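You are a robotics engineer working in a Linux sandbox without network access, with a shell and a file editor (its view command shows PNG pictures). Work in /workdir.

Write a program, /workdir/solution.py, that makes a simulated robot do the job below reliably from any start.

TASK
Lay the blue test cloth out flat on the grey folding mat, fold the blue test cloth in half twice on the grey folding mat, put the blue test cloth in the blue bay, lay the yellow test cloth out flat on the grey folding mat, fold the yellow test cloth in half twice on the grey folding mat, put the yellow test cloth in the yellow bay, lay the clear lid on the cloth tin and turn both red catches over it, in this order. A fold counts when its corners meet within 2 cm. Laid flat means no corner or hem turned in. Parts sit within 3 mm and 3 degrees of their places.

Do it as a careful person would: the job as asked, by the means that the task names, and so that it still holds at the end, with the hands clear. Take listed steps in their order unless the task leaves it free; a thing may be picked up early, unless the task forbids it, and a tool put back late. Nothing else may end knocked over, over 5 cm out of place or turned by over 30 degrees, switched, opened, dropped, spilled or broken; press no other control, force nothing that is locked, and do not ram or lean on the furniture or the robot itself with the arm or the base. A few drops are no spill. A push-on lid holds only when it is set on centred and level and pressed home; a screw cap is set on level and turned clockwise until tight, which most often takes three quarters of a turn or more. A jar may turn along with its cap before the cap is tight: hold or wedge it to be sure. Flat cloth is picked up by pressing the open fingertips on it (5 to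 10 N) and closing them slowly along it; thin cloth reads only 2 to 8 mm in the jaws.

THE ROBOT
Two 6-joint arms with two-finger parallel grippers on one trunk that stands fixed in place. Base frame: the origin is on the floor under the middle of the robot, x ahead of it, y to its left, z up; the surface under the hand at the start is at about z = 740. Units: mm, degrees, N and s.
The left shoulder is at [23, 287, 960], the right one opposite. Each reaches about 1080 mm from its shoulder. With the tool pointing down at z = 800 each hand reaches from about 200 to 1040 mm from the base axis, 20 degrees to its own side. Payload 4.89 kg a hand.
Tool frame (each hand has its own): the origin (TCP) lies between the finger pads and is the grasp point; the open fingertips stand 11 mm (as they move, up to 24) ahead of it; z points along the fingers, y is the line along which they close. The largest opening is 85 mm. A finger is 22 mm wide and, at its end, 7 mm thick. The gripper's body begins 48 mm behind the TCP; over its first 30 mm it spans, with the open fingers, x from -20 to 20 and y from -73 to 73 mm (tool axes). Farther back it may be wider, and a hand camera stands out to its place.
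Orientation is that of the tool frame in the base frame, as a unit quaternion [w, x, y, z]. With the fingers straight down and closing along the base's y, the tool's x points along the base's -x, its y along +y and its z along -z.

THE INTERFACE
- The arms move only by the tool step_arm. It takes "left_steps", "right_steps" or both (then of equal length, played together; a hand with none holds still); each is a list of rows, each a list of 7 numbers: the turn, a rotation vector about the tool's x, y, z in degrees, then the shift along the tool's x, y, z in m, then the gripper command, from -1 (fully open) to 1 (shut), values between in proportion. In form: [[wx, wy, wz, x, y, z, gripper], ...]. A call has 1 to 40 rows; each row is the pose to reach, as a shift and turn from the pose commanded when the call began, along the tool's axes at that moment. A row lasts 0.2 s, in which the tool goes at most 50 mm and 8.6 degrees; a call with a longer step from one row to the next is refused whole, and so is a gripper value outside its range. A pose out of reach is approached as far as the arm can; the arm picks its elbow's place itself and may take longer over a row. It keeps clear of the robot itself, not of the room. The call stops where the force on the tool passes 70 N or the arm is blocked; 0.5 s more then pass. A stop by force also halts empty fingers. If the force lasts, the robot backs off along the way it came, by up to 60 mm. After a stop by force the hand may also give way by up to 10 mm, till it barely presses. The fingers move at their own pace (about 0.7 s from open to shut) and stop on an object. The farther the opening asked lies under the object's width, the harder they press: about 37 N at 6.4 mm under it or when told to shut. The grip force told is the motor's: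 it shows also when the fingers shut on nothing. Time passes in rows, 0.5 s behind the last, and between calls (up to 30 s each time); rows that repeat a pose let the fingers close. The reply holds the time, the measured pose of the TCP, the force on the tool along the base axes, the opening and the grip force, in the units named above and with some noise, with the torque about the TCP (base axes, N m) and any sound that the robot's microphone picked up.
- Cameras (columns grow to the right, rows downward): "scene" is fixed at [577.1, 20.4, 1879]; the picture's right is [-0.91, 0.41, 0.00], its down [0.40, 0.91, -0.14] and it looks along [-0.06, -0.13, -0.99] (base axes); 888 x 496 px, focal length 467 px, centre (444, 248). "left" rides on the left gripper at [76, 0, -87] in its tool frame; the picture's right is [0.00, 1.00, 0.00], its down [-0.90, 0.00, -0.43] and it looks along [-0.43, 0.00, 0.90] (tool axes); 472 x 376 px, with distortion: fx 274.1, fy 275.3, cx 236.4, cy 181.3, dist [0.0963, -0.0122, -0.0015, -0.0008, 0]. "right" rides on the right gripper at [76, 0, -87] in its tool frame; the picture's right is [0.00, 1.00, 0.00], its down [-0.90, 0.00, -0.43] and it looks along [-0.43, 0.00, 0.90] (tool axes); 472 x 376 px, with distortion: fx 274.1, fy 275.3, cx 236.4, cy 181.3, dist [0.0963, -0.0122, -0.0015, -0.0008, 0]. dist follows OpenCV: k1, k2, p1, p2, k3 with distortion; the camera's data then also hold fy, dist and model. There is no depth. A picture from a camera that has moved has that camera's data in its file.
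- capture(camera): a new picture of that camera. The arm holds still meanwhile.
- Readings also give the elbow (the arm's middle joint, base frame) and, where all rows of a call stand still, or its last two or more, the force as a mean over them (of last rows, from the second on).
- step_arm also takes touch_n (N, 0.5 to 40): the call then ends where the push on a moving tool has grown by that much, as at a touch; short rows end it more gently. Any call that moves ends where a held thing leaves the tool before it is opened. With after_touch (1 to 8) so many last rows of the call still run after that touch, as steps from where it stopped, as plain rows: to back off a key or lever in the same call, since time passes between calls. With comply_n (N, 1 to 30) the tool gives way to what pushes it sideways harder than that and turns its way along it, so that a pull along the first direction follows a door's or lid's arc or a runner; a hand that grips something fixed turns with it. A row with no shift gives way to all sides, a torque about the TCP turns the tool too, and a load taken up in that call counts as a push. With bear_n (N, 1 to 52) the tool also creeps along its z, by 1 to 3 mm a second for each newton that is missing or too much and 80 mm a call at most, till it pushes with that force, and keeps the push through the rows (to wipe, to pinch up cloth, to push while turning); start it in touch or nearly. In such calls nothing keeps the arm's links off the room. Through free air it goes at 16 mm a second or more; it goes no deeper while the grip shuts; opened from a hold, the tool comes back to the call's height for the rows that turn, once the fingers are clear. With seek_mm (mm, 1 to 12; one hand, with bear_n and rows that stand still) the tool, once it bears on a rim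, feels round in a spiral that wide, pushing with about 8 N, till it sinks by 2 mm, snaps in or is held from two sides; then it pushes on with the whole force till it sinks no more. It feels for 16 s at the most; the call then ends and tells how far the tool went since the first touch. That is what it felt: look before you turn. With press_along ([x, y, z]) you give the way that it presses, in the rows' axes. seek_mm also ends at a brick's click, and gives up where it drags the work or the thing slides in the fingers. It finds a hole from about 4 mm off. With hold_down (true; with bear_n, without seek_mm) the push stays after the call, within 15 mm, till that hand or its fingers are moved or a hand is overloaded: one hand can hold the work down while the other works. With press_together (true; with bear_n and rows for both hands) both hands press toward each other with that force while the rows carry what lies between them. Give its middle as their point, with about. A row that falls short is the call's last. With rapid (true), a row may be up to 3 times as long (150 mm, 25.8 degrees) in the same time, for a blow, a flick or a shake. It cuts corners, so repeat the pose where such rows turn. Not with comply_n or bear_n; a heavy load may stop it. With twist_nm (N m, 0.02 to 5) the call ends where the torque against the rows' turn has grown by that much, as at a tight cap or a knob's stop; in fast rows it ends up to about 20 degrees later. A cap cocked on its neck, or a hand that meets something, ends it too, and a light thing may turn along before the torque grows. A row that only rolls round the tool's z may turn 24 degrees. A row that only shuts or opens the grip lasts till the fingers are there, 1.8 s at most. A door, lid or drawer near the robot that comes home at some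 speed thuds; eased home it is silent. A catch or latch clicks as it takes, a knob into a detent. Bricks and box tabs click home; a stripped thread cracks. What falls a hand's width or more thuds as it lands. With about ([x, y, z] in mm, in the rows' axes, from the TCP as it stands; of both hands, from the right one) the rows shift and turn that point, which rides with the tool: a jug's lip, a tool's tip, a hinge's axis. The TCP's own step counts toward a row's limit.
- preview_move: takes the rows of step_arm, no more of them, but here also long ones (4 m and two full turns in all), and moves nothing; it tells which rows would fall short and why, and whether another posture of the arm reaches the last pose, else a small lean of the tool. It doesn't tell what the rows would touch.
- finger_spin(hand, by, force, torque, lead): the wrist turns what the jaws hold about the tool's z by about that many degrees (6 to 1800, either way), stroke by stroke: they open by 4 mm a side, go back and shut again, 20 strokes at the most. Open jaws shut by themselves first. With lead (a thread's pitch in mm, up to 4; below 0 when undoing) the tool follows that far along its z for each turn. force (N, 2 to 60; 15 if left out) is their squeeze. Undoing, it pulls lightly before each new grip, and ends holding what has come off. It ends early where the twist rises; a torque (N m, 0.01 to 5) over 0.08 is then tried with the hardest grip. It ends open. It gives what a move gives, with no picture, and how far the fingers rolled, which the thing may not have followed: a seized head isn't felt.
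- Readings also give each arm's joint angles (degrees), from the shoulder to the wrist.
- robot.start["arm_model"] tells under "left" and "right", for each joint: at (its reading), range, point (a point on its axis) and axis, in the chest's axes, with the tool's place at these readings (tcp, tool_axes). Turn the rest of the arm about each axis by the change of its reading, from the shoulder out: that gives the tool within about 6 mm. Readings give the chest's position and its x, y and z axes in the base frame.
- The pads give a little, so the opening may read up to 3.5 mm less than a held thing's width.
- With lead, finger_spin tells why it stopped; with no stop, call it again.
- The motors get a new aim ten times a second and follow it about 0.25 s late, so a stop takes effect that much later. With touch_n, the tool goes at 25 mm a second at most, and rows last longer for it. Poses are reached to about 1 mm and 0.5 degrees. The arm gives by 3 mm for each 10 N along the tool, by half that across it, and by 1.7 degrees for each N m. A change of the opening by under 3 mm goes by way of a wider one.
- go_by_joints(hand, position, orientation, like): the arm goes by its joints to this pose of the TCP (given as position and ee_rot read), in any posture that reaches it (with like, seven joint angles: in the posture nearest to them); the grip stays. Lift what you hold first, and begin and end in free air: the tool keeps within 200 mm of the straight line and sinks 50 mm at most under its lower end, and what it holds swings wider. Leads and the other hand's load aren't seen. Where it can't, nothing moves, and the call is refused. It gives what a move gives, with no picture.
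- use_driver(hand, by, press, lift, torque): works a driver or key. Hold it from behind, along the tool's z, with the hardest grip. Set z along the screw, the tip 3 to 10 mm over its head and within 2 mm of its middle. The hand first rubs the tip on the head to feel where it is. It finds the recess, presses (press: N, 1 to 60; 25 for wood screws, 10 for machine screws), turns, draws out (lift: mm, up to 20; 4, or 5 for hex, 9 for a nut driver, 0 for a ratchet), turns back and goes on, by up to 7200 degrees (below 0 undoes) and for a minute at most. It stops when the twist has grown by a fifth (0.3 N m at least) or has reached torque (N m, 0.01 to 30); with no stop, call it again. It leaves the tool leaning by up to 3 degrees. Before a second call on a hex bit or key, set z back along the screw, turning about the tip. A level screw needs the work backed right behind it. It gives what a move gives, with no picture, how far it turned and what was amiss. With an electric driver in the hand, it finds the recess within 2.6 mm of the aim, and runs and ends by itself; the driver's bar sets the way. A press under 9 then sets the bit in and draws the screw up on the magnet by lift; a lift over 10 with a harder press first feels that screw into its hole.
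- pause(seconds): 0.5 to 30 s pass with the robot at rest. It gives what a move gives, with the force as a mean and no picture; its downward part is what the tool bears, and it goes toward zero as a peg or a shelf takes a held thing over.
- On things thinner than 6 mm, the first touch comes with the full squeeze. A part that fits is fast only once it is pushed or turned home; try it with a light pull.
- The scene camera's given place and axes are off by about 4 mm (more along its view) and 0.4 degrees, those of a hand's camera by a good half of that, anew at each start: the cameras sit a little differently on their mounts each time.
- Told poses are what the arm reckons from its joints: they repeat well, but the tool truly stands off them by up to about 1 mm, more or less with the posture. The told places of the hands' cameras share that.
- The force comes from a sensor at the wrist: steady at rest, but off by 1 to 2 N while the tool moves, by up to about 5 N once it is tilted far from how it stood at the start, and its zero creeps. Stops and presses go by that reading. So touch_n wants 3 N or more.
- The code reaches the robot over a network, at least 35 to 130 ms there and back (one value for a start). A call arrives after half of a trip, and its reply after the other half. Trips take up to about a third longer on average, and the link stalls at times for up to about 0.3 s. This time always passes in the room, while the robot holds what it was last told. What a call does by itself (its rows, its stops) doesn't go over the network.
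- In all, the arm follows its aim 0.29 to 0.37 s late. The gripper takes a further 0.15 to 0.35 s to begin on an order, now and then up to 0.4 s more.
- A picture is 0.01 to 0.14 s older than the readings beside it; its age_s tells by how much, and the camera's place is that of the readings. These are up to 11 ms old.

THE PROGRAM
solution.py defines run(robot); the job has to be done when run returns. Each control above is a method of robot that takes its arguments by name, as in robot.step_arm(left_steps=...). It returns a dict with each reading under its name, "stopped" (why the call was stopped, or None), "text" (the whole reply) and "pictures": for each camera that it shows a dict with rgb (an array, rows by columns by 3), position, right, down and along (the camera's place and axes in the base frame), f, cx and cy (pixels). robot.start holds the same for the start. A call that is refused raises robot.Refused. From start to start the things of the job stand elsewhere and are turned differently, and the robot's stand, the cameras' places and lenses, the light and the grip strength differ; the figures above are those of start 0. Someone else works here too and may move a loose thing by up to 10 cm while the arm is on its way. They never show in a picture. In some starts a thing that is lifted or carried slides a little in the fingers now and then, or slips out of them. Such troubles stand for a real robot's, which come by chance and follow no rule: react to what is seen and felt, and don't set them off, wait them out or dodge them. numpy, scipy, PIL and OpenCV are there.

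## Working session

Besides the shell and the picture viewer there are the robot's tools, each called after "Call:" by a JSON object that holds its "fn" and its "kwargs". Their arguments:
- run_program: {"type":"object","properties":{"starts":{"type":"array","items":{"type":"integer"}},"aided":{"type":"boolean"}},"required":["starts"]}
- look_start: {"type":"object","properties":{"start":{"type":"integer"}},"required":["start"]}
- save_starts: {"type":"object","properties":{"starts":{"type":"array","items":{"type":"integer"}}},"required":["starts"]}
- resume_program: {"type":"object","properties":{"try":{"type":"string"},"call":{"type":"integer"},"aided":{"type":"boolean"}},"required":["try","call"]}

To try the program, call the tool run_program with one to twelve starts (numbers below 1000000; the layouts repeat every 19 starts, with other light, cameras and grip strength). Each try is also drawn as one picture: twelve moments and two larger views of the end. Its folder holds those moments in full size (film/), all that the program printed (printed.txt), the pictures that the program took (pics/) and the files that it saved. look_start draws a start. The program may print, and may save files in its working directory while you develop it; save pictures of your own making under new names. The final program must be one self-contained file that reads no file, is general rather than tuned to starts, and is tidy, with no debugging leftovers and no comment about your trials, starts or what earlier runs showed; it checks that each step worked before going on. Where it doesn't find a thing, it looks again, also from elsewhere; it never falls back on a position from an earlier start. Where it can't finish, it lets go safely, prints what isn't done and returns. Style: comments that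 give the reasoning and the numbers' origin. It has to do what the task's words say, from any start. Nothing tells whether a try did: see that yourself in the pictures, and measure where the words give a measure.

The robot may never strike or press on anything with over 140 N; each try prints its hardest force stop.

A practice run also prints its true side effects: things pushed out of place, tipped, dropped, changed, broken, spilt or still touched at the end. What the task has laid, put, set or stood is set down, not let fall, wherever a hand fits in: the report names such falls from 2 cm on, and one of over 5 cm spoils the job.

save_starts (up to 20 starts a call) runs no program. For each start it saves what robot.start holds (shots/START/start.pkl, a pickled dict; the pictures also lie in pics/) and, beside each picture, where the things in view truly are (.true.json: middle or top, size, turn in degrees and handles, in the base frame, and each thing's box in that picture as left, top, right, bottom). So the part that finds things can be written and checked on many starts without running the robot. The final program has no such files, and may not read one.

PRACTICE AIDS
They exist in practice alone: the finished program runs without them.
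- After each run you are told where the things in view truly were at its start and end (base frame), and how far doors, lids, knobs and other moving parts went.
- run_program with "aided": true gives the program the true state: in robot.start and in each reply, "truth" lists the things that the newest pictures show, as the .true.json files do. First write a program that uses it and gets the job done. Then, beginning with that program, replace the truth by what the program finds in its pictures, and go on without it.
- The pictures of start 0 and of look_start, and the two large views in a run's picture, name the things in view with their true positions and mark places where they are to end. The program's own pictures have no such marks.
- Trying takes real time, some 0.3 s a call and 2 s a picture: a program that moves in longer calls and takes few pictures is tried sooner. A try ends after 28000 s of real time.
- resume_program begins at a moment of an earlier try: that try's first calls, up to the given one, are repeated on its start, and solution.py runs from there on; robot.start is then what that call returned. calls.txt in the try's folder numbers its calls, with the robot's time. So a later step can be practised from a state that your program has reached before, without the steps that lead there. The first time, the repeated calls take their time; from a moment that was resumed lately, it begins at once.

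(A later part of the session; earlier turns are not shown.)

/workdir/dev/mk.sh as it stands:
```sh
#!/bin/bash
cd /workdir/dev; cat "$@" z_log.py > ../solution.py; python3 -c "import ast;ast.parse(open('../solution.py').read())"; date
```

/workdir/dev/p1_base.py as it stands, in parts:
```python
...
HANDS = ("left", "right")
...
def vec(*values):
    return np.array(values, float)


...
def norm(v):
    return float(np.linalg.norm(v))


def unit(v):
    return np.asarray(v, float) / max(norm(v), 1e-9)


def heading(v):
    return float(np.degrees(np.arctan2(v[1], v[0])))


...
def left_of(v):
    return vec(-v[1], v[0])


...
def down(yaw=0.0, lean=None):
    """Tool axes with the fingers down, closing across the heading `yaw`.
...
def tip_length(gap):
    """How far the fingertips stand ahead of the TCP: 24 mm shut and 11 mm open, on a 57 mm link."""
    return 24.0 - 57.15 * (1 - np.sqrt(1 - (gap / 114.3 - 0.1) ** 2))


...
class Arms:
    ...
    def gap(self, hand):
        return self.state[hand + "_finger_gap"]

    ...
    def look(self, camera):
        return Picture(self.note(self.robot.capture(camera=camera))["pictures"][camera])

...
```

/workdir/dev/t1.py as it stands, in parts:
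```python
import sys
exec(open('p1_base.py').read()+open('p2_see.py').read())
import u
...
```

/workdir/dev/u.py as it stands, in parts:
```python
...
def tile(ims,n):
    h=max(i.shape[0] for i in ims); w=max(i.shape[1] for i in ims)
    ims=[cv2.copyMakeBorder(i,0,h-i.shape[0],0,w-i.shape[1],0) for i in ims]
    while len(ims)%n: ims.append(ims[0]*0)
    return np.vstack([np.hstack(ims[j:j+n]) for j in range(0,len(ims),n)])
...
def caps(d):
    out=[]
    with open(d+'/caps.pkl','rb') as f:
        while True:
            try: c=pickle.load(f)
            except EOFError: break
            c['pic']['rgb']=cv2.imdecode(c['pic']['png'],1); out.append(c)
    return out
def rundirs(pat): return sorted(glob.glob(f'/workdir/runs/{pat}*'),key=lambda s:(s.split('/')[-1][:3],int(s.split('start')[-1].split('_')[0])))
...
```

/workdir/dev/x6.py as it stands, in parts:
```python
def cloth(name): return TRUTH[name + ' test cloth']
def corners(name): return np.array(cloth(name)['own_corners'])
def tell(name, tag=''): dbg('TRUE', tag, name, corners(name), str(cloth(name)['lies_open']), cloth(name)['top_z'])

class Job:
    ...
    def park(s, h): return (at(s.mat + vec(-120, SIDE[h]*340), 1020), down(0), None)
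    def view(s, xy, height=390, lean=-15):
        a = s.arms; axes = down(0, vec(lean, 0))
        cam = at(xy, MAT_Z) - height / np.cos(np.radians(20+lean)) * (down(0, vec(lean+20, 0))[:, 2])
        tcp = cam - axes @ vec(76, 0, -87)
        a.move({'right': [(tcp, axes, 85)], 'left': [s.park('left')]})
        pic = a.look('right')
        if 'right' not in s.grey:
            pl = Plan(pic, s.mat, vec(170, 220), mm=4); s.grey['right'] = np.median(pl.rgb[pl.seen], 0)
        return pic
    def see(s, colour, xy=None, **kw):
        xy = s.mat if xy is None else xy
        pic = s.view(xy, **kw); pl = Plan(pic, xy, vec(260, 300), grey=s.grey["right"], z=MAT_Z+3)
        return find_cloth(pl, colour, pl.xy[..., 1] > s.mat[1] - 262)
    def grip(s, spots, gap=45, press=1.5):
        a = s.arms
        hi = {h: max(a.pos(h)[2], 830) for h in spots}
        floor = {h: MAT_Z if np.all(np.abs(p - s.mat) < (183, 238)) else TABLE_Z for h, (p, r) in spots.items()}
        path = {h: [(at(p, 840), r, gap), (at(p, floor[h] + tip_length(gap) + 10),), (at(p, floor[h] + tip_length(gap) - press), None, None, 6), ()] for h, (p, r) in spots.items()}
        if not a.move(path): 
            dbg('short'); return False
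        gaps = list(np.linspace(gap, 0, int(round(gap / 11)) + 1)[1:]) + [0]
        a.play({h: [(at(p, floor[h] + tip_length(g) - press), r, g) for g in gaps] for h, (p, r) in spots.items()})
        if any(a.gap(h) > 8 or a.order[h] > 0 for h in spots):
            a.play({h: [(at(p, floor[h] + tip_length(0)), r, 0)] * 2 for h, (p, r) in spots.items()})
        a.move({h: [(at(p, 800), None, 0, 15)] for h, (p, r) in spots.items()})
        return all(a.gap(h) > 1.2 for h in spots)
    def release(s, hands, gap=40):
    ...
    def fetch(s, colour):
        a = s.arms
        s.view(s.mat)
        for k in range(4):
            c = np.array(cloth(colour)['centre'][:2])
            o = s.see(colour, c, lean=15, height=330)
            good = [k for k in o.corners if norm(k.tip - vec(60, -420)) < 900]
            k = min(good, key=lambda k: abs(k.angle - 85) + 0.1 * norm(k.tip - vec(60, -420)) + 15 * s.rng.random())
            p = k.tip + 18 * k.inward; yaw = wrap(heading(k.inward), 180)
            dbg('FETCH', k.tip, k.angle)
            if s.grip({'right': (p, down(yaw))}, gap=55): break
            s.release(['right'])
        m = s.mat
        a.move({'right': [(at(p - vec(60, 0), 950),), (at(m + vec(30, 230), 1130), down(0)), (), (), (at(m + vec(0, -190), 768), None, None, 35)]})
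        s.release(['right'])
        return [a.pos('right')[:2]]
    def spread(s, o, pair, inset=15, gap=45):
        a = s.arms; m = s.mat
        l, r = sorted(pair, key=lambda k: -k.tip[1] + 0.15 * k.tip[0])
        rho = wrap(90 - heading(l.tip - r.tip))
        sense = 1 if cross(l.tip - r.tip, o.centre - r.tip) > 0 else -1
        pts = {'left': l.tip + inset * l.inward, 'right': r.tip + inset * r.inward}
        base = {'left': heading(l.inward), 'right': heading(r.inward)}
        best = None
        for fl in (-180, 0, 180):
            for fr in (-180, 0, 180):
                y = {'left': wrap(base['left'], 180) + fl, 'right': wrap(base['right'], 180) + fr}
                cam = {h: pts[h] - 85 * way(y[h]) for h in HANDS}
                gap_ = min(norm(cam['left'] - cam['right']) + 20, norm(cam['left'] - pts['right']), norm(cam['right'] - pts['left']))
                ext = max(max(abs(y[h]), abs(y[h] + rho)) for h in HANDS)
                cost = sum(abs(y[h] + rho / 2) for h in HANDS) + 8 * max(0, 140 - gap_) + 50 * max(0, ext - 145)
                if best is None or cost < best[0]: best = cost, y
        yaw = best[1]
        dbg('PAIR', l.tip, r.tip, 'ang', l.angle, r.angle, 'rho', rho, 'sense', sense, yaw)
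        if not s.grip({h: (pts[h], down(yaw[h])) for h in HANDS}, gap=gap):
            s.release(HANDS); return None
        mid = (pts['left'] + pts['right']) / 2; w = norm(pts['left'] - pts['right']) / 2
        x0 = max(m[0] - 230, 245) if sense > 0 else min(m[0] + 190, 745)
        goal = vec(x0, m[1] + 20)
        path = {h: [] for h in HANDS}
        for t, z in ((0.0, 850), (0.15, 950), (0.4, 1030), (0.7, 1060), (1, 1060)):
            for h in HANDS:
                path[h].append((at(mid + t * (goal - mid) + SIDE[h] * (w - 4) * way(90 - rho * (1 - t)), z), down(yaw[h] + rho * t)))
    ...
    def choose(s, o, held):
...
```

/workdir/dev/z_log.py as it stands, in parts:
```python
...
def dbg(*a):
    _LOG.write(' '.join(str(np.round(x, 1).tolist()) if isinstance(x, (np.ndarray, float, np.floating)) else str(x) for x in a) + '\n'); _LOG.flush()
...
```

```bash
cd /workdir/dev; python3 - <<'E'
s=open('p1_base.py').read()
s=s.replace("return 24.0 - 57.15","return 24.8 - 57.15")
open('p1_base.py','w').write(s)
s=open('x6.py').read()
s=s.replace("def view(s, xy, height=390, lean=-15):","def view(s, xy, height=460, lean=-10):")
s=s.replace("np.cos(np.radians(20+lean)) * (down(0, vec(lean+20, 0))[:, 2])","np.cos(np.radians(16+lean)) * (down(0, vec(lean+16, 0))[:, 2])")
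s=s.replace("def grip(s, spots, gap=45, press=1.5):","def grip(s, spots, gap=45, press=0.5, stepg=8, peek=False):")
s=s.replace("gaps = list(np.linspace(gap, 0, int(round(gap / 11)) + 1)[1:]) + [0]","gaps = list(np.linspace(gap, 0, int(round(gap / stepg)) + 1)[1:]) + [0]")
s=s.replace("tip_length(g) - press), r, g) for g in gaps]","tip_length(g) - press + 0.5 * (1 - g / gap)), r, g) for g in gaps]")
s=s.replace("        return all(a.gap(h) > 1.2 for h in spots)","        if peek:\n            for h in spots: a.look(h)\n        return all(a.gap(h) > 1.2 for h in spots)")
s=s.replace("def spread(s, o, pair, inset=15, gap=45):","def spread(s, o, pair, inset=18, gap=45, kind='S', press=0.5, stepg=8, peek=False):")
s=s.replace("        best = None\n        for fl in","""        if kind == 'B': base = {h: base[h] + 90 for h in HANDS}
        if kind == 'E':
            e = unit(l.tip - r.tip); n = sense * left_of(e)
            pts = {'left': l.tip - 12 * e + inset * n, 'right': r.tip + 12 * e + inset * n}
            base = {h: heading(e) for h in HANDS}
        best = None
        for fl in""")
s=s.replace("for h in HANDS}, gap=gap):","for h in HANDS}, gap=gap, press=press, stepg=stepg, peek=peek):")
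s=s.replace("lean=15, height=330","lean=10, height=380")
open('x6.py','w').write(s)
E
cat > e7.py <<'E'
def run(robot):
    j = Job(robot); a = j.arms; rng = j.rng
    colour = 'blue' if rng.random() < .6 else 'yellow'
    held = j.fetch(colour)
    for it in range(10):
        o = j.see(colour); tell(colour, f'it{it}')
        dbg('AREA', o.area, o.whole, len(o.corners))
        if it == 9: break
        oc = corners(colour)[:, :2]
        near = [min(o.corners, key=lambda k: norm(k.tip - c)) for c in oc]
        ok = [norm(k.tip - c) < 16 and min(norm(c - d) for d in oc if d is not c and norm(c - d) > 0) > 35 for k, c in zip(near, oc)]
        pairs = [(near[i], near[i - 1]) for i in range(4) if ok[i] and ok[i - 1] and norm(oc[i] - oc[i - 1]) > 160]
        if pairs: pair = max(pairs, key=lambda p: sum(min(norm(k.tip - h) for h in held) for k in p) + 0.5 * abs(p[0].tip[1] - p[1].tip[1]))
        else: pair = j.choose(o, held)
        if pair is None: dbg('nopair'); break
        kw = {}
        if pairs and cloth(colour)['lies_open'] > .6:
            kind = str(rng.choice(list('SSEEB')))
            kw = dict(kind=kind, press=float(rng.choice([-0.7, 0.3, 1.3])), stepg=int(rng.choice([4, 10])), peek=True,
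                      inset=int(rng.choice({'S': [15, 21], 'E': [4, 12], 'B': [10, 18]}[kind])), gap=int(rng.choice([40, 55])))
            dbg('KW', *[f'{k}={v}' for k, v in kw.items() if k != 'peek'])
        held = j.spread(o, pair, **kw) or held
E
./mk.sh p1_base.py p2_see.py x6.py e7.py
```

```text
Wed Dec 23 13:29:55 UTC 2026
```

Call:
{"fn": "run_program", "kwargs": {"starts": [19,22,23,24,28,30,33,34,35,37,38,41], "aided": true}}

```text
start 19: the program ran to its end; ended at 244 s after 87 calls; force stops 0; side effects: none; picture: runs/008_start19/film.png
truly, at the start (base frame, mm): blue test cloth middle [859.0, 57.0, 754.0], its own corners [[763.0, 61.0, 741.0], [733.0, 14.0, 741.0], [908.0, -65.0, 764.0], [946.0, 132.0, 745.0]], 40% lying open; grey folding mat top [545.0, -82.0, 742.0], turned -90.0 degrees; blue bay top [500.0, -442.0, 744.0], turned -90.0 degrees; yellow test cloth middle [867.0, -191.0, 761.0], its own corners [[837.0, -119.0, 756.0], [829.0, -224.0, 741.0], [920.0, -296.0, 741.0], [948.0, -167.0, 741.0]], 27% lying open; yellow bay top [680.0, -442.0, 744.0], turned -90.0 degrees; clear tin lid middle [659.0, 292.0, 757.0], turned 89.0 degrees; front turn catch middle [398.0, -438.0, 800.0], turned to -0.0 degrees (shut 0.0, open 90.0); cloth tin middle [590.0, -442.0, 765.0], turned -90.0 degrees; back turn catch middle [782.0, -438.0, 800.0], turned to 0.0 degrees (shut 0.0, open 90.0)
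truly, at the end (base frame, mm): blue test cloth middle [859.0, 57.0, 754.0], its own corners [[763.0, 61.0, 741.0], [733.0, 14.0, 741.0], [908.0, -65.0, 764.0], [946.0, 132.0, 745.0]], 40% lying open; grey folding mat top [545.0, -82.0, 742.0], turned -90.0 degrees; blue bay top [500.0, -444.0, 744.0], turned -90.0 degrees; yellow test cloth middle [475.0, -244.0, 746.0], its own corners [[317.0, -287.0, 706.0], [451.0, -351.0, 741.0], [674.0, -235.0, 744.0], [446.0, -192.0, 747.0]], 52% lying open; yellow bay top [680.0, -443.0, 744.0], turned -90.0 degrees; clear tin lid middle [659.0, 292.0, 757.0], turned 89.0 degrees
truly, parts that move: front turn catch turns from 0 (shut) to 90 (open) degrees: -0 at the start, -0 to -0 on the way, 0 at the end; back turn catch turns from 0 (shut) to 90 (open) degrees: 0 at the start, 0 to 0 on the way, 0 at the end

start 22: the program ran to its end; ended at 285 s after 106 calls; force stops 0; side effects: none; picture: runs/008_start22/film.png
truly, at the start (base frame, mm): blue test cloth middle [908.0, 15.0, 755.0], its own corners [[817.0, 43.0, 741.0], [861.0, -47.0, 741.0], [941.0, -74.0, 741.0], [1033.0, 86.0, 747.0]], 34% lying open; grey folding mat top [595.0, -132.0, 742.0], turned -90.0 degrees; blue bay top [550.0, -492.0, 744.0], turned -90.0 degrees; yellow test cloth middle [892.0, -236.0, 755.0], its own corners [[882.0, -181.0, 740.0], [814.0, -237.0, 752.0], [911.0, -353.0, 741.0], [977.0, -240.0, 741.0]], 28% lying open; yellow bay top [730.0, -492.0, 744.0], turned -90.0 degrees; clear tin lid middle [714.0, 235.0, 757.0], turned -88.0 degrees; front turn catch middle [448.0, -488.0, 800.0], turned to -0.0 degrees (shut 0.0, open 90.0); cloth tin middle [640.0, -492.0, 765.0], turned -90.0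 degrees; back turn catch middle [832.0, -488.0, 800.0], turned to 0.0 degrees (shut 0.0, open 90.0)
truly, at the end (base frame, mm): blue test cloth middle [575.0, -112.0, 744.0], its own corners [[449.0, 20.0, 743.0], [468.0, -250.0, 743.0], [711.0, -248.0, 748.0], [694.0, 7.0, 760.0]], 92% lying open; grey folding mat top [595.0, -132.0, 742.0], turned -90.0 degrees; blue bay top [550.0, -492.0, 744.0], turned -90.0 degrees; yellow test cloth middle [892.0, -236.0, 755.0], its own corners [[882.0, -181.0, 740.0], [814.0, -237.0, 752.0], [911.0, -353.0, 741.0], [977.0, -240.0, 741.0]], 28% lying open; yellow bay top [730.0, -492.0, 744.0], turned -90.0 degrees; clear tin lid middle [714.0, 235.0, 757.0], turned -88.0 degrees
truly, parts that move: front turn catch turns from 0 (shut) to 90 (open) degrees: -0 at the start, -0 to -0 on the way, -0 at the end; back turn catch turns from 0 (shut) to 90 (open) degrees: 0 at the start, 0 to 0 on the way, 0 at the end

start 23: the program ran to its end; ended at 161 s after 72 calls; force stops 1, the hardest at 70 N; side effects: none; picture: runs/008_start23/film.png
truly, at the start (base frame, mm): blue test cloth middle [859.0, 57.0, 754.0], its own corners [[763.0, 61.0, 741.0], [733.0, 14.0, 741.0], [908.0, -65.0, 764.0], [946.0, 132.0, 745.0]], 40% lying open; grey folding mat top [545.0, -82.0, 742.0], turned -90.0 degrees; blue bay top [500.0, -442.0, 744.0], turned -90.0 degrees; yellow test cloth middle [808.0, -184.0, 759.0], its own corners [[796.0, -154.0, 741.0], [749.0, -231.0, 741.0], [862.0, -292.0, 741.0], [882.0, -133.0, 741.0]], 27% lying open; yellow bay top [680.0, -442.0, 744.0], turned -90.0 degrees; clear tin lid middle [628.0, 296.0, 757.0], turned 103.0 degrees; cloth tin middle [590.0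, -442.0, 765.0], turned -90.0 degrees; back turn catch middle [782.0, -438.0, 800.0], turned to 0.0 degrees (shut 0.0, open 90.0); front turn catch middle [398.0, -438.0, 800.0], turned to -0.0 degrees (shut 0.0, open 90.0)
truly, at the end (base frame, mm): blue test cloth middle [859.0, 57.0, 754.0], its own corners [[763.0, 61.0, 741.0], [733.0, 14.0, 741.0], [908.0, -65.0, 764.0], [946.0, 132.0, 745.0]], 40% lying open; grey folding mat top [545.0, -82.0, 742.0], turned -90.0 degrees; blue bay top [500.0, -442.0, 744.0], turned -90.0 degrees; yellow test cloth middle [548.0, -60.0, 744.0], its own corners [[425.0, 78.0, 758.0], [405.0, -184.0, 751.0], [678.0, -200.0, 743.0], [667.0, 73.0, 742.0]], 94% lying open; yellow bay top [680.0, -442.0, 744.0], turned -90.0 degrees; clear tin lid middle [628.0, 296.0, 757.0], turned 103.0 degrees
truly, parts that move: back turn catch turns from 0 (shut) to 90 (open) degrees: 0 at the start, 0 to 0 on the way, 0 at the end; front turn catch turns from 0 (shut) to 90 (open) degrees: -0 at the start, -0 to -0 on the way, -0 at the end

start 24: the program ran to its end; ended at 157 s after 47 calls; force stops 0; side effects: none; picture: runs/008_start24/film.png
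truly, at the start (base frame, mm): blue test cloth middle [875.0, 34.0, 754.0], its own corners [[784.0, 32.0, 741.0], [775.0, -30.0, 741.0], [936.0, -93.0, 746.0], [994.0, 109.0, 748.0]], 40% lying open; grey folding mat top [545.0, -82.0, 742.0], turned -90.0 degrees; blue bay top [500.0, -442.0, 744.0], turned -90.0 degrees; yellow test cloth middle [836.0, -211.0, 755.0], its own corners [[810.0, -181.0, 741.0], [755.0, -236.0, 756.0], [874.0, -329.0, 741.0], [922.0, -182.0, 741.0]], 32% lying open; yellow bay top [680.0, -442.0, 744.0], turned -90.0 degrees; clear tin lid middle [616.0, 320.0, 757.0], turned -86.0 degrees; cloth tin middle [590.0, -442.0, 765.0], turned -90.0 degrees; front turn catch middle [398.0, -438.0, 800.0], turned to -0.0 degrees (shut 0.0, open 90.0); back turn catch middle [782.0, -438.0, 800.0], turned to 0.0 degrees (shut 0.0, open 90.0)
truly, at the end (base frame, mm): blue test cloth middle [585.0, -161.0, 750.0], its own corners [[546.0, -158.0, 773.0], [519.0, -297.0, 743.0], [578.0, -70.0, 766.0], [607.0, -31.0, 743.0]], 37% lying open; grey folding mat top [545.0, -82.0, 742.0], turned -90.0 degrees; blue bay top [500.0, -442.0, 744.0], turned -90.0 degrees; yellow test cloth middle [836.0, -211.0, 755.0], its own corners [[810.0, -181.0, 741.0], [755.0, -236.0, 756.0], [874.0, -329.0, 741.0], [922.0, -182.0, 741.0]], 32% lying open; yellow bay top [680.0, -442.0, 744.0], turned -90.0 degrees; clear tin lid middle [616.0, 320.0, 757.0], turned -86.0 degrees
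truly, parts that move: front turn catch turns from 0 (shut) to 90 (open) degrees: -0 at the start, -0 to -0 on the way, -0 at the end; back turn catch turns from 0 (shut) to 90 (open) degrees: 0 at the start, 0 to 0 on the way, 0 at the end

start 28: the program ran to its end; ended at 333 s after 100 calls; force stops 0; side effects: none; picture: runs/008_start28/film.png
truly, at the start (base frame, mm): blue test cloth middle [772.0, -14.0, 756.0], its own corners [[679.0, 9.0, 741.0], [704.0, -58.0, 741.0], [792.0, -111.0, 741.0], [906.0, 26.0, 747.0]], 38% lying open; grey folding mat top [445.0, -132.0, 742.0], turned -90.0 degrees; blue bay top [400.0, -492.0, 744.0], turned -90.0 degrees; yellow test cloth middle [795.0, -276.0, 756.0], its own corners [[775.0, -221.0, 741.0], [724.0, -292.0, 762.0], [822.0, -393.0, 743.0], [876.0, -259.0, 741.0]], 30% lying open; yellow bay top [580.0, -492.0, 744.0], turned -90.0 degrees; clear tin lid middle [555.0, 242.0, 757.0], turned -89.0 degrees; front turn catch middle [298.0, -488.0, 800.0], turned to -0.0 degrees (shut 0.0, open 90.0); cloth tin middle [490.0, -492.0, 765.0], turned -90.0 degrees; back turn catch middle [682.0, -488.0, 800.0], turned to 0.0 degrees (shut 0.0, open 90.0)
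truly, at the end (base frame, mm): blue test cloth middle [455.0, -120.0, 745.0], its own corners [[580.0, 17.0, 743.0], [327.0, 11.0, 743.0], [335.0, -258.0, 749.0], [573.0, -240.0, 743.0]], 91% lying open; grey folding mat top [445.0, -132.0, 742.0], turned -90.0 degrees; blue bay top [400.0, -492.0, 744.0], turned -90.0 degrees; yellow test cloth middle [795.0, -276.0, 756.0], its own corners [[775.0, -221.0, 741.0], [724.0, -292.0, 762.0], [822.0, -393.0, 743.0], [876.0, -259.0, 741.0]], 30% lying open; yellow bay top [580.0, -492.0, 744.0], turned -90.0 degrees; clear tin lid middle [555.0, 242.0, 757.0], turned -89.0 degrees
truly, parts that move: front turn catch turns from 0 (shut) to 90 (open) degrees: -0 at the start, -0 to -0 on the way, -0 at the end; back turn catch turns from 0 (shut) to 90 (open) degrees: 0 at the start, 0 to 0 on the way, 0 at the end

start 30: the program ran to its end; ended at 272 s after 93 calls; force stops 0; side effects: none; picture: runs/008_start30/film.png
truly, at the start (base frame, mm): blue test cloth middle [909.0, 57.0, 754.0], its own corners [[813.0, 61.0, 741.0], [783.0, 14.0, 741.0], [958.0, -65.0, 764.0], [996.0, 132.0, 745.0]], 40% lying open; grey folding mat top [595.0, -82.0, 742.0], turned -90.0 degrees; blue bay top [550.0, -442.0, 744.0], turned -90.0 degrees; yellow test cloth middle [959.0, -198.0, 755.0], its own corners [[952.0, -151.0, 741.0], [881.0, -191.0, 759.0], [962.0, -324.0, 741.0], [1038.0, -199.0, 741.0]], 27% lying open; yellow bay top [730.0, -442.0, 744.0], turned -90.0 degrees; clear tin lid middle [708.0, 286.0, 757.0], turned 98.0 degrees; front turn catch middle [448.0, -438.0, 800.0], turned to -0.0 degrees (shut 0.0, open 90.0); cloth tin middle [640.0, -442.0, 765.0], turned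 -90.0 degrees; back turn catch middle [832.0, -438.0, 800.0], turned to 0.0 degrees (shut 0.0, open 90.0)
truly, at the end (base frame, mm): blue test cloth middle [583.0, -66.0, 747.0], its own corners [[451.0, -187.0, 744.0], [671.0, -180.0, 743.0], [711.0, 68.0, 750.0], [449.0, 58.0, 754.0]], 84% lying open; grey folding mat top [595.0, -82.0, 742.0], turned -90.0 degrees; blue bay top [550.0, -442.0, 744.0], turned -90.0 degrees; yellow test cloth middle [959.0, -198.0, 755.0], its own corners [[952.0, -151.0, 741.0], [881.0, -191.0, 759.0], [962.0, -324.0, 741.0], [1038.0, -199.0, 741.0]], 27% lying open; yellow bay top [730.0, -442.0, 744.0], turned -90.0 degrees; clear tin lid middle [708.0, 286.0, 757.0], turned 98.0 degrees
truly, parts that move: front turn catch turns from 0 (shut) to 90 (open) degrees: -0 at the start, -0 to -0 on the way, -0 at the end; back turn catch turns from 0 (shut) to 90 (open) degrees: 0 at the start, 0 to 0 on the way, 0 at the end

start 33: the program ran to its end; ended at 249 s after 105 calls; force stops 0; side effects: none; picture: runs/008_start33/film.png
truly, at the start (base frame, mm): blue test cloth middle [809.0, 57.0, 754.0], its own corners [[713.0, 61.0, 741.0], [683.0, 14.0, 741.0], [858.0, -65.0, 764.0], [896.0, 132.0, 745.0]], 40% lying open; grey folding mat top [495.0, -82.0, 742.0], turned -90.0 degrees; blue bay top [450.0, -442.0, 744.0], turned -90.0 degrees; yellow test cloth middle [839.0, -202.0, 754.0], its own corners [[796.0, -133.0, 753.0], [770.0, -228.0, 748.0], [889.0, -316.0, 742.0], [905.0, -159.0, 741.0]], 32% lying open; yellow bay top [630.0, -442.0, 744.0], turned -90.0 degrees; clear tin lid middle [683.0, 293.0, 757.0], turned 90.0 degrees; front turn catch middle [348.0, -438.0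, 800.0], turned to -0.0 degrees (shut 0.0, open 90.0); cloth tin middle [540.0, -442.0, 765.0], turned -90.0 degrees; back turn catch middle [732.0, -438.0, 800.0], turned to 0.0 degrees (shut 0.0, open 90.0)
truly, at the end (base frame, mm): blue test cloth middle [809.0, 57.0, 754.0], its own corners [[713.0, 61.0, 741.0], [682.0, 14.0, 741.0], [858.0, -65.0, 764.0], [896.0, 132.0, 745.0]], 40% lying open; grey folding mat top [495.0, -82.0, 742.0], turned -90.0 degrees; blue bay top [450.0, -442.0, 744.0], turned -90.0 degrees; yellow test cloth middle [497.0, -78.0, 743.0], its own corners [[636.0, 62.0, 744.0], [365.0, 46.0, 743.0], [361.0, -217.0, 750.0], [627.0, -208.0, 743.0]], 99% lying open; yellow bay top [630.0, -442.0, 744.0], turned -90.0 degrees; clear tin lid middle [683.0, 293.0, 757.0], turned 90.0 degrees
truly, parts that move: front turn catch turns from 0 (shut) to 90 (open) degrees: -0 at the start, -0 to -0 on the way, -0 at the end; back turn catch turns from 0 (shut) to 90 (open) degrees: 0 at the start, 0 to 0 on the way, 0 at the end

start 34: the program ran to its end; ended at 272 s after 106 calls; force stops 0; side effects: none; picture: runs/008_start34/film.png
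truly, at the start (base frame, mm): blue test cloth middle [859.0, 57.0, 754.0], its own corners [[763.0, 61.0, 741.0], [733.0, 14.0, 741.0], [908.0, -65.0, 764.0], [946.0, 132.0, 745.0]], 40% lying open; grey folding mat top [545.0, -82.0, 742.0], turned -90.0 degrees; blue bay top [500.0, -442.0, 744.0], turned -90.0 degrees; yellow test cloth middle [898.0, -245.0, 754.0], its own corners [[877.0, -188.0, 740.0], [816.0, -260.0, 754.0], [954.0, -347.0, 741.0], [977.0, -232.0, 741.0]], 28% lying open; yellow bay top [680.0, -442.0, 744.0], turned -90.0 degrees; clear tin lid middle [650.0, 274.0, 757.0], turned -84.0 degrees; front turn catch middle [398.0, -438.0, 800.0], turned to -0.0 degrees (shut 0.0, open 90.0); cloth tin middle [590.0, -442.0, 765.0], turned -90.0 degrees; back turn catch middle [782.0, -438.0, 800.0], turned to 0.0 degrees (shut 0.0, open 90.0)
truly, at the end (base frame, mm): blue test cloth middle [523.0, -66.0, 745.0], its own corners [[396.0, -197.0, 753.0], [638.0, -199.0, 743.0], [666.0, 64.0, 750.0], [406.0, 66.0, 743.0]], 89% lying open; grey folding mat top [545.0, -82.0, 742.0], turned -90.0 degrees; blue bay top [500.0, -442.0, 744.0], turned -90.0 degrees; yellow test cloth middle [898.0, -245.0, 754.0], its own corners [[877.0, -188.0, 740.0], [816.0, -260.0, 754.0], [954.0, -347.0, 741.0], [977.0, -232.0, 741.0]], 28% lying open; yellow bay top [680.0, -442.0, 744.0], turned -90.0 degrees; clear tin lid middle [650.0, 274.0, 757.0], turned -84.0 degrees
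truly, parts that move: front turn catch turns from 0 (shut) to 90 (open) degrees: -0 at the start, -0 to -0 on the way, -0 at the end; back turn catch turns from 0 (shut) to 90 (open) degrees: 0 at the start, 0 to 0 on the way, 0 at the end

start 35: the program ran to its end; ended at 263 s after 101 calls; force stops 2, the hardest at 70 N; side effects: none; picture: runs/008_start35/film.png
truly, at the start (base frame, mm): blue test cloth middle [759.0, 31.0, 755.0], its own corners [[669.0, 41.0, 741.0], [680.0, -29.0, 741.0], [808.0, -88.0, 745.0], [884.0, 72.0, 747.0]], 35% lying open; grey folding mat top [445.0, -82.0, 742.0], turned -90.0 degrees; blue bay top [400.0, -442.0, 744.0], turned -90.0 degrees; yellow test cloth middle [781.0, -218.0, 757.0], its own corners [[761.0, -162.0, 741.0], [714.0, -238.0, 765.0], [810.0, -343.0, 741.0], [861.0, -201.0, 741.0]], 28% lying open; yellow bay top [580.0, -442.0, 744.0], turned -90.0 degrees; clear tin lid middle [545.0, 304.0, 757.0], turned -93.0 degrees; cloth tin middle [490.0, -442.0, 765.0], turned -90.0 degrees; front turn catch middle [298.0, -438.0, 800.0], turned to -0.0 degrees (shut 0.0, open 90.0); back turn catch middle [682.0, -438.0, 800.0], turned to 0.0 degrees (shut 0.0, open 90.0)
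truly, at the end (base frame, mm): blue test cloth middle [433.0, -72.0, 744.0], its own corners [[560.0, -215.0, 750.0], [575.0, 56.0, 748.0], [300.0, 72.0, 746.0], [322.0, -200.0, 743.0]], 96% lying open; grey folding mat top [445.0, -82.0, 742.0], turned -90.0 degrees; blue bay top [400.0, -442.0, 744.0], turned -90.0 degrees; yellow test cloth middle [781.0, -218.0, 757.0], its own corners [[761.0, -162.0, 741.0], [714.0, -238.0, 765.0], [810.0, -343.0, 741.0], [861.0, -201.0, 741.0]], 28% lying open; yellow bay top [580.0, -442.0, 744.0], turned -90.0 degrees; clear tin lid middle [545.0, 304.0, 757.0], turned -93.0 degrees
truly, parts that move: front turn catch turns from 0 (shut) to 90 (open) degrees: -0 at the start, -0 to -0 on the way, -0 at the end; back turn catch turns from 0 (shut) to 90 (open) degrees: 0 at the start, 0 to 0 on the way, 0 at the end

start 37: the program ran to its end; ended at 322 s after 95 calls; force stops 0; side effects: none; picture: runs/008_start37/film.png
truly, at the start (base frame, mm): blue test cloth middle [913.0, 60.0, 757.0], its own corners [[839.0, 50.0, 741.0], [846.0, -21.0, 741.0], [952.0, -51.0, 741.0], [1021.0, 142.0, 749.0]], 34% lying open; grey folding mat top [545.0, -82.0, 742.0], turned -90.0 degrees; blue bay top [500.0, -442.0, 744.0], turned -90.0 degrees; yellow test cloth middle [882.0, -204.0, 759.0], its own corners [[863.0, -154.0, 741.0], [835.0, -242.0, 747.0], [938.0, -316.0, 741.0], [945.0, -177.0, 741.0]], 27% lying open; yellow bay top [680.0, -442.0, 744.0], turned -90.0 degrees; clear tin lid middle [670.0, 304.0, 757.0], turned -94.0 degrees; front turn catch middle [398.0, -438.0, 800.0], turned to -0.0 degrees (shut 0.0, open 90.0); cloth tin middle [590.0, -442.0, 765.0], turned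 -90.0 degrees; back turn catch middle [782.0, -438.0, 800.0], turned to 0.0 degrees (shut 0.0, open 90.0)
truly, at the end (base frame, mm): blue test cloth middle [536.0, -50.0, 746.0], its own corners [[404.0, -167.0, 757.0], [660.0, -183.0, 743.0], [670.0, 56.0, 744.0], [424.0, 68.0, 743.0]], 80% lying open; grey folding mat top [545.0, -82.0, 742.0], turned -90.0 degrees; blue bay top [500.0, -442.0, 744.0], turned -90.0 degrees; yellow test cloth middle [882.0, -204.0, 759.0], its own corners [[863.0, -154.0, 741.0], [835.0, -242.0, 747.0], [938.0, -316.0, 741.0], [945.0, -177.0, 741.0]], 27% lying open; yellow bay top [680.0, -442.0, 744.0], turned -90.0 degrees; clear tin lid middle [670.0, 304.0, 757.0], turned -94.0 degrees
truly, parts that move: front turn catch turns from 0 (shut) to 90 (open) degrees: -0 at the start, -0 to -0 on the way, -0 at the end; back turn catch turns from 0 (shut) to 90 (open) degrees: 0 at the start, 0 to 0 on the way, 0 at the end

start 38: the program ran to its end; ended at 272 s after 88 calls; force stops 0; side effects: none; picture: runs/008_start38/film.png
truly, at the start (base frame, mm): blue test cloth middle [859.0, 57.0, 754.0], its own corners [[763.0, 61.0, 741.0], [733.0, 14.0, 741.0], [908.0, -65.0, 764.0], [946.0, 132.0, 745.0]], 40% lying open; grey folding mat top [545.0, -82.0, 742.0], turned -90.0 degrees; blue bay top [500.0, -442.0, 744.0], turned -90.0 degrees; yellow test cloth middle [867.0, -191.0, 761.0], its own corners [[837.0, -119.0, 756.0], [829.0, -225.0, 741.0], [920.0, -296.0, 741.0], [948.0, -167.0, 741.0]], 27% lying open; yellow bay top [680.0, -442.0, 744.0], turned -90.0 degrees; clear tin lid middle [659.0, 292.0, 757.0], turned 89.0 degrees; back turn catch middle [782.0, -438.0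, 800.0], turned to 0.0 degrees (shut 0.0, open 90.0); cloth tin middle [590.0, -442.0, 765.0], turned -90.0 degrees; front turn catch middle [398.0, -438.0, 800.0], turned to -0.0 degrees (shut 0.0, open 90.0)
truly, at the end (base frame, mm): blue test cloth middle [859.0, 57.0, 754.0], its own corners [[763.0, 61.0, 741.0], [733.0, 14.0, 741.0], [908.0, -65.0, 764.0], [946.0, 132.0, 745.0]], 40% lying open; grey folding mat top [545.0, -82.0, 742.0], turned -90.0 degrees; blue bay top [500.0, -442.0, 744.0], turned -90.0 degrees; yellow test cloth middle [543.0, -71.0, 746.0], its own corners [[671.0, -201.0, 747.0], [670.0, 66.0, 743.0], [421.0, 61.0, 743.0], [413.0, -194.0, 743.0]], 88% lying open; yellow bay top [680.0, -442.0, 744.0], turned -90.0 degrees; clear tin lid middle [659.0, 292.0, 757.0], turned 89.0 degrees
truly, parts that move: back turn catch turns from 0 (shut) to 90 (open) degrees: 0 at the start, 0 to 0 on the way, 0 at the end; front turn catch turns from 0 (shut) to 90 (open) degrees: -0 at the start, -0 to -0 on the way, -0 at the end

start 41: the program ran to its end; ended at 307 s after 102 calls; force stops 0; side effects: none; picture: runs/008_start41/film.png
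truly, at the start (base frame, mm): blue test cloth middle [908.0, 16.0, 755.0], its own corners [[817.0, 43.0, 741.0], [861.0, -47.0, 741.0], [941.0, -73.0, 741.0], [1033.0, 86.0, 747.0]], 34% lying open; grey folding mat top [595.0, -132.0, 742.0], turned -90.0 degrees; blue bay top [550.0, -492.0, 744.0], turned -90.0 degrees; yellow test cloth middle [892.0, -235.0, 755.0], its own corners [[882.0, -181.0, 740.0], [814.0, -237.0, 752.0], [911.0, -353.0, 741.0], [977.0, -240.0, 741.0]], 28% lying open; yellow bay top [730.0, -492.0, 744.0], turned -90.0 degrees; clear tin lid middle [714.0, 235.0, 757.0], turned -88.0 degrees; cloth tin middle [640.0, -492.0, 765.0], turned -90.0 degrees; front turn catch middle [448.0, -488.0, 800.0], turned to -0.0 degrees (shut 0.0, open 90.0); back turn catch middle [832.0, -488.0, 800.0], turned to 0.0 degrees (shut 0.0, open 90.0)
truly, at the end (base frame, mm): blue test cloth middle [908.0, 16.0, 755.0], its own corners [[817.0, 43.0, 741.0], [861.0, -47.0, 741.0], [941.0, -73.0, 741.0], [1033.0, 86.0, 747.0]], 34% lying open; grey folding mat top [595.0, -132.0, 742.0], turned -90.0 degrees; blue bay top [550.0, -492.0, 744.0], turned -90.0 degrees; yellow test cloth middle [580.0, -121.0, 743.0], its own corners [[455.0, 15.0, 743.0], [456.0, -251.0, 743.0], [714.0, -255.0, 743.0], [720.0, 6.0, 743.0]], 97% lying open; yellow bay top [730.0, -492.0, 744.0], turned -90.0 degrees; clear tin lid middle [714.0, 235.0, 757.0], turned -88.0 degrees
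truly, parts that move: front turn catch turns from 0 (shut) to 90 (open) degrees: -0 at the start, -0 to -0 on the way, -0 at the end; back turn catch turns from 0 (shut) to 90 (open) degrees: 0 at the start, 0 to 0 on the way, 0 at the end
```

```bash
cd /workdir/dev; cat > g2.py <<'E'
import re,sys
from u import *
R=[]
for d in rundirs(sys.argv[1]):
    log=open(d+'/log.txt').read().split('\n')
    col=[l for l in log if l.startswith('TRUE')][0].split()[2][0]
    for i,l in enumerate(log):
        if l.startswith('KW'):
            kw=' '.join(x.split('=')[1] for x in l.split()[1:])
            prev=[x for x in log[:i] if x.startswith('TRUE')][-1].split()[-2]
            out=f"{kw:18s} {col} {d.split('start')[-1]} s{re.findall(r'sense (\S+)',log[i+1])[0]:2s}"
            for l2 in log[i+3:i+7]:
                if l2.startswith('short'): out+=' SHORT'; break
                if not l2.startswith('[') or 'capture' in l2: break
                v=re.findall(r'([lr]):\[\S+ \S+ (\S+)\] F\[\S+ \S+ (\S+)\] g(\S+)/',l2)
                out+=' | '+' '.join((f'{float(f):.0f}N' if float(z)<771 else '')+f'g{g}' for h,z,f,g in v)+(' STOP' if 'passed its' in l2 else '')
            nxt=[x for x in log[i+1:] if x.startswith(('WIDTH','TRUE'))]
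            w=nxt[0].split()[1] if nxt and nxt[0][0]=='W' else 'FAIL'
            t=[x for x in nxt if x[0]=='T']
            R.append(out+f' w{w} {prev}->{t[0].split()[-2] if t else ""}')
print('\n'.join(sorted(R)))
E
python3 g2.py 008 | cut -c1-140; tail -n3 ../runs/008_start{19,23,24}/log.txt | cut -c1-300
```

```text
B -0.7 10 10 55    b 30 s-1 | 0Ng1.7 -0Ng1.7 | g1.7 g1.7 w278.0 0.88->0.36
B -0.7 10 10 55    b 35 s-1 | 2Ng0.0 -0Ng1.6 | g0.0 g1.6 wFAIL 0.87->0.91
B -0.7 10 18 55    y 23 s-1 | -1Ng1.2 4Ng1.5 | g1.2 g1.5 wFAIL 0.94->0.96
B -0.7 10 18 55    y 33 s-1 | 0Ng1.7 0Ng1.7 | g1.7 g1.7 w248.2 0.95->1.0
B -0.7 4 10 40     y 41 s1  | -0Ng0.0 0Ng1.6 | g0.0 g1.6 wFAIL 0.84->0.86
B -0.7 4 18 55     b 28 s-1 | -0Ng0.0 -0Ng0.0 | g0.0 g0.0 wFAIL 0.91->0.9
B -0.7 4 18 55     y 41 s-1 | 0Ng0.0 1Ng1.6 | g0.0 g1.6 wFAIL 0.92->0.97
B 0.3 4 10 55      b 28 s1  | 2Ng0.0 1Ng1.7 | g0.0 g1.7 wFAIL 0.97->0.98
B 0.3 4 18 40      y 33 s1  | 7Ng2.5 5Ng1.7 | g2.0 g1.7 w248.9 0.74->0.95
B 1.3 10 18 40     b 34 s1  | 9Ng1.6 6Ng3.2 | g1.6 g2.3 w232.5 0.84->0.95
B 1.3 10 18 55     b 22 s1  | 8Ng1.6 5Ng1.6 | g1.6 g1.6 w236.9 0.95->0.98
E -0.7 10 12 55    b 34 s-1 | 3Ng10.8 1Ng2.1 | 5Ng11.3 4Ng2.1 | g10.8 g2.1 w254.7 0.85->0.89
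E -0.7 10 12 55    y 33 s-1 | 3Ng1.7 3Ng2.0 | g1.7 g2.0 w258.0 0.94->0.92
E -0.7 10 4 40     y 33 s1  | 4Ng2.0 2Ng2.0 | g2.0 g2.0 w272.6 0.92->0.99
E -0.7 10 4 55     y 41 s-1 | -0Ng0.0 2Ng1.9 | g0.0 g1.9 wFAIL 0.73->0.73
E -0.7 4 12 40     b 22 s1  | 4Ng2.0 0Ng2.0 | g2.0 g2.0 w240.1 0.8->0.88
E -0.7 4 12 40     y 33 s1  | 2Ng0.0 3Ng0.0 | g0.0 g0.0 wFAIL 1.0->1.0
E -0.7 4 4 55      b 28 s-1 | 0Ng2.1 0Ng2.1 | g2.1 g2.1 w251.2 0.9->0.97
E -0.7 4 4 55      b 34 s-1 | 9Ng10.3 -1Ng2.1 | 15Ng10.3 9Ng2.1 | g2.8 g2.1 w263.1 0.77->0.84
E 0.3 10 12 40     b 22 s1  | 4Ng2.0 -0Ng0.0 | g2.0 g0.0 wFAIL 0.89->0.95
E 0.3 10 4 40      b 28 s-1 | 18Ng0.0 12Ng2.3 | g0.0 g2.3 wFAIL 0.91->0.91
E 0.3 10 4 55      b 35 s-1 | 20Ng1.6 1Ng2.0 | g1.6 g2.0 w259.0 0.84->0.96
E 0.3 10 4 55      y 38 s-1 | 5Ng1.9 2Ng1.9 | g1.9 g1.9 w258.7 0.64->0.92
E 1.3 10 12 40     y 41 s-1 | 5Ng2.4 13Ng4.0 | g2.4 g2.9 w257.3 0.73->0.84
E 1.3 10 4 40      b 37 s-1 | 8Ng2.0 6Ng2.0 | g2.0 g2.0 w259.6 0.68->0.83
E 1.3 10 4 40      y 38 s1  | 12Ng2.9 6Ng1.7 | g0.0 g0.0 wFAIL 0.92->0.92
E 1.3 10 4 55      b 22 s-1 | 7Ng2.0 7Ng2.0 | g2.0 g2.0 w255.6 0.88->0.92
E 1.3 10 4 55      b 22 s-1 | g1.6 5Ng2.0 | g1.6 g2.0 w238.6 0.66->0.89
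E 1.3 4 4 40       b 28 s1  | 6Ng2.1 43Ng1.7 | g2.1 g1.7 w255.1 0.98->0.91
E 1.3 4 4 40       y 33 s1  | 12Ng2.0 9Ng1.7 | g2.0 g1.7 w251.0 0.89->0.94
E 1.3 4 4 55       b 35 s-1 | 2Ng18.8 6Ng20.0 | 0Ng2.0 4Ng1.6 STOP | g2.0 g1.6 w253.4 0.9->0.94
E 1.3 4 4 55       b 37 s1  | 17Ng1.6 6Ng0.0 | g1.6 g0.0 wFAIL 0.83->0.86
E 1.3 4 4 55       y 19 s-1 | 1Ng20.7 5Ng24.1 | 5Ng2.0 10Ng6.1 | g2.0 g2.0 w261.5 0.8->0.9
S -0.7 10 15 40    b 37 s-1 | 0Ng2.0 -0Ng2.8 | g2.0 g2.8 w219.4 0.75->0.68
S -0.7 10 15 55    b 37 s-1 | 2Ng2.4 -0Ng0.0 | g2.4 g0.0 wFAIL 0.82->0.8
S -0.7 10 21 55    y 19 s1  | -0Ng0.0 -0Ng0.7 | g0.0 g0.7 wFAIL 0.9->0.91
S -0.7 10 21 55    y 33 s1  | 3Ng2.5 -0Ng0.0 | g2.5 g0.0 wFAIL 0.96->0.89
S -0.7 4 15 40     b 37 s-1 | -0Ng1.2 0Ng2.8 | g1.2 g2.8 wFAIL 0.69->0.69
S -0.7 4 15 40     y 38 s-1 | 0Ng1.9 -0Ng0.0 | g1.9 g0.0 wFAIL 0.87->0.84
S -0.7 4 21 40     b 35 s-1 | -0Ng0.0 -0Ng0.0 | g0.0 g0.0 wFAIL 0.91->0.9
S -0.7 4 21 55     b 30 s-1 | 0Ng1.7 0Ng2.0 | g1.7 g2.0 w240.7 0.82->0.84
S 0.3 10 15 40     b 22 s-1 | 6Ng0.0 2Ng2.0 | g0.0 g2.0 wFAIL 0.65->0.66
S 0.3 10 15 40     b 34 s-1 | 6Ng3.2 3Ng2.1 | g1.6 g2.1 w243.8 0.95->0.93
S 0.3 10 21 40     b 37 s-1 | 4Ng2.0 4Ng0.0 | g2.0 g0.0 wFAIL 0.86->0.82
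S 0.3 4 15 40      y 19 s-1 | 1Ng4.4 26Ng2.7 | g2.0 g0.0 wFAIL 0.79->0.8
S 0.3 4 15 55      b 37 s-1 | -0Ng1.6 0Ng2.4 | g1.6 g2.4 w221.4 0.69->0.75
S 0.3 4 21 40      b 30 s-1 | 5Ng2.3 5Ng0.3 | g2.3 g0.0 wFAIL 0.61->0.6
S 0.3 4 21 40      y 38 s1  | 3Ng0.0 3Ng1.9 | g0.0 g1.9 wFAIL 0.92->0.9
S 0.3 4 21 55      b 34 s-1 | 7Ng0.0 1Ng2.1 | g0.0 g2.1 wFAIL 0.86->0.85
S 0.3 4 21 55      y 23 s-1 | -0Ng14.5 11Ng14.5 STOP | 2Ng2.5 2Ng0.0 | g2.0 g0.0 wFAIL 0.96->0.94
S 1.3 10 15 40     y 41 s1  | 5Ng1.6 9Ng2.9 | g1.3 g1.9 w252.0 0.86->0.41
S 1.3 10 15 55     b 22 s-1 | 6Ng2.0 3Ng1.6 | g2.0 g1.6 w238.4 0.86->0.8
S 1.3 10 15 55     b 34 s1  | 7Ng2.3 7Ng2.3 | g2.3 g2.3 w255.8 0.92->0.86
S 1.3 10 15 55     y 19 s1  | 9Ng13.6 5Ng2.0 | 11Ng13.6 3Ng2.0 | g13.6 g2.0 w390.1 0.91->0.51
S 1.3 10 15 55     y 38 s-1 | 12Ng1.9 2Ng1.9 | g1.9 g1.9 w245.3 0.84->0.88
S 1.3 10 21 55     b 35 s1  | 10Ng1.2 6Ng2.4 | g1.2 g2.0 wFAIL 0.94->0.91
S 1.3 4 15 40      b 34 s1  | 9Ng3.7 6Ng0.0 | g2.3 g0.0 wFAIL 0.93->0.92
S 1.3 4 15 40      b 35 s-1 | 1Ng31.6 -10Ng28.8 STOP | -1Ng0.8 2Ng0.0 | g0.8 g0.0 wFAIL 0.91->0.91
S 1.3 4 15 40      y 33 s1  | 9Ng0.0 9Ng0.0 | g0.0 g0.0 wFAIL 1.0->0.96
S 1.3 4 15 55      b 22 s-1 | 12Ng2.0 1Ng1.2 | g2.0 g1.2 wFAIL 0.98->0.86
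S 1.3 4 21 55      b 28 s1  | 3Ng2.1 9Ng9.7 | 14Ng2.1 12Ng9.7 | g2.1 g9.2 w249.7 0.66->0.91
S 1.3 4 21 55      b 35 s1  | 7Ng3.6 5Ng2.0 | g2.4 g2.0 w241.0 0.91->0.84
S 1.3 4 21 55      y 38 s1  | 6Ng1.9 2Ng1.9 | g1.9 g1.9 w236.4 0.9->0.87
==> ../runs/008_start19/log.txt <==
[87 669s t=None] capture  {'camera': 'right'}
TRUE it9 yellow [[317.0, -287.0, 706.0], [451.0, -351.0, 741.0], [674.0, -235.0, 744.0], [446.0, -192.0, 747.0]] 0.52 763.0
AREA 34909.0 False 5

==> ../runs/008_start23/log.txt <==
[72 447s t=None] capture  {'camera': 'right'}
TRUE it9 yellow [[425.0, 78.0, 758.0], [405.0, -184.0, 751.0], [678.0, -200.0, 743.0], [667.0, 73.0, 742.0]] 0.94 759.0
AREA 70249.0 True 4

==> ../runs/008_start24/log.txt <==
[47 350s t=None] capture  {'camera': 'right'}
TRUE it9 blue [[546.0, -158.0, 773.0], [519.0, -297.0, 743.0], [578.0, -70.0, 766.0], [607.0, -31.0, 743.0]] 0.37 773.0
AREA 27788.0 True 6
```

```bash
cd /workdir/dev; cat > peek.py <<'E'
import re,sys
from u import *
ims=[]
for d in rundirs(sys.argv[1]):
    log=open(d+'/log.txt').read().split('\n'); C={c['n']:c for c in caps(d)}
    for i,l in enumerate(log):
        if l.startswith('KW'):
            kw=' '.join(x.split('=')[1] for x in l.split()[1:])
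            g={}
            k=0
            for l2 in log[i+2:i+10]:
                for h,gg in re.findall(r'([lr]):\[\S+ \S+ \S+\] F\[\S+ \S+ \S+\] g(\S+)/',l2): g[h]=gg
                if l2.startswith('short'): break
                if 'capture' in l2:
                    c=C[int(l2.split()[0][1:])]; h=c['camera'][0]
                    im=c['pic']['rgb'][110:290,146:326,::-1]
                    im=(255*(im/255.)**0.7).astype(np.uint8)
                    cv2.putText(im,kw+' g'+g[h],(2,12),0,.4,(0,0,255)); cv2.putText(im,d.split('start')[-1]+' '+str(c['n']),(2,175),0,.4,(0,255,255))
                    ims.append((kw[0],float(g[h])>1.3,im)); k+=1
                    if k==2: break
sel=[]
for kind,ok,n in eval(sys.argv[2]): sel+=[im for k,o,im in ims if k==kind and o==ok][:n]
cv2.imwrite('v/s.jpg',tile(sel,9),[1,90])
E
rm -f v/s.jpg; python3 peek.py 008 "[('S',0,18),('S',1,9),('B',0,5),('B',1,13),('E',0,5),('E',1,13)]"
```

```text
(no output)
```

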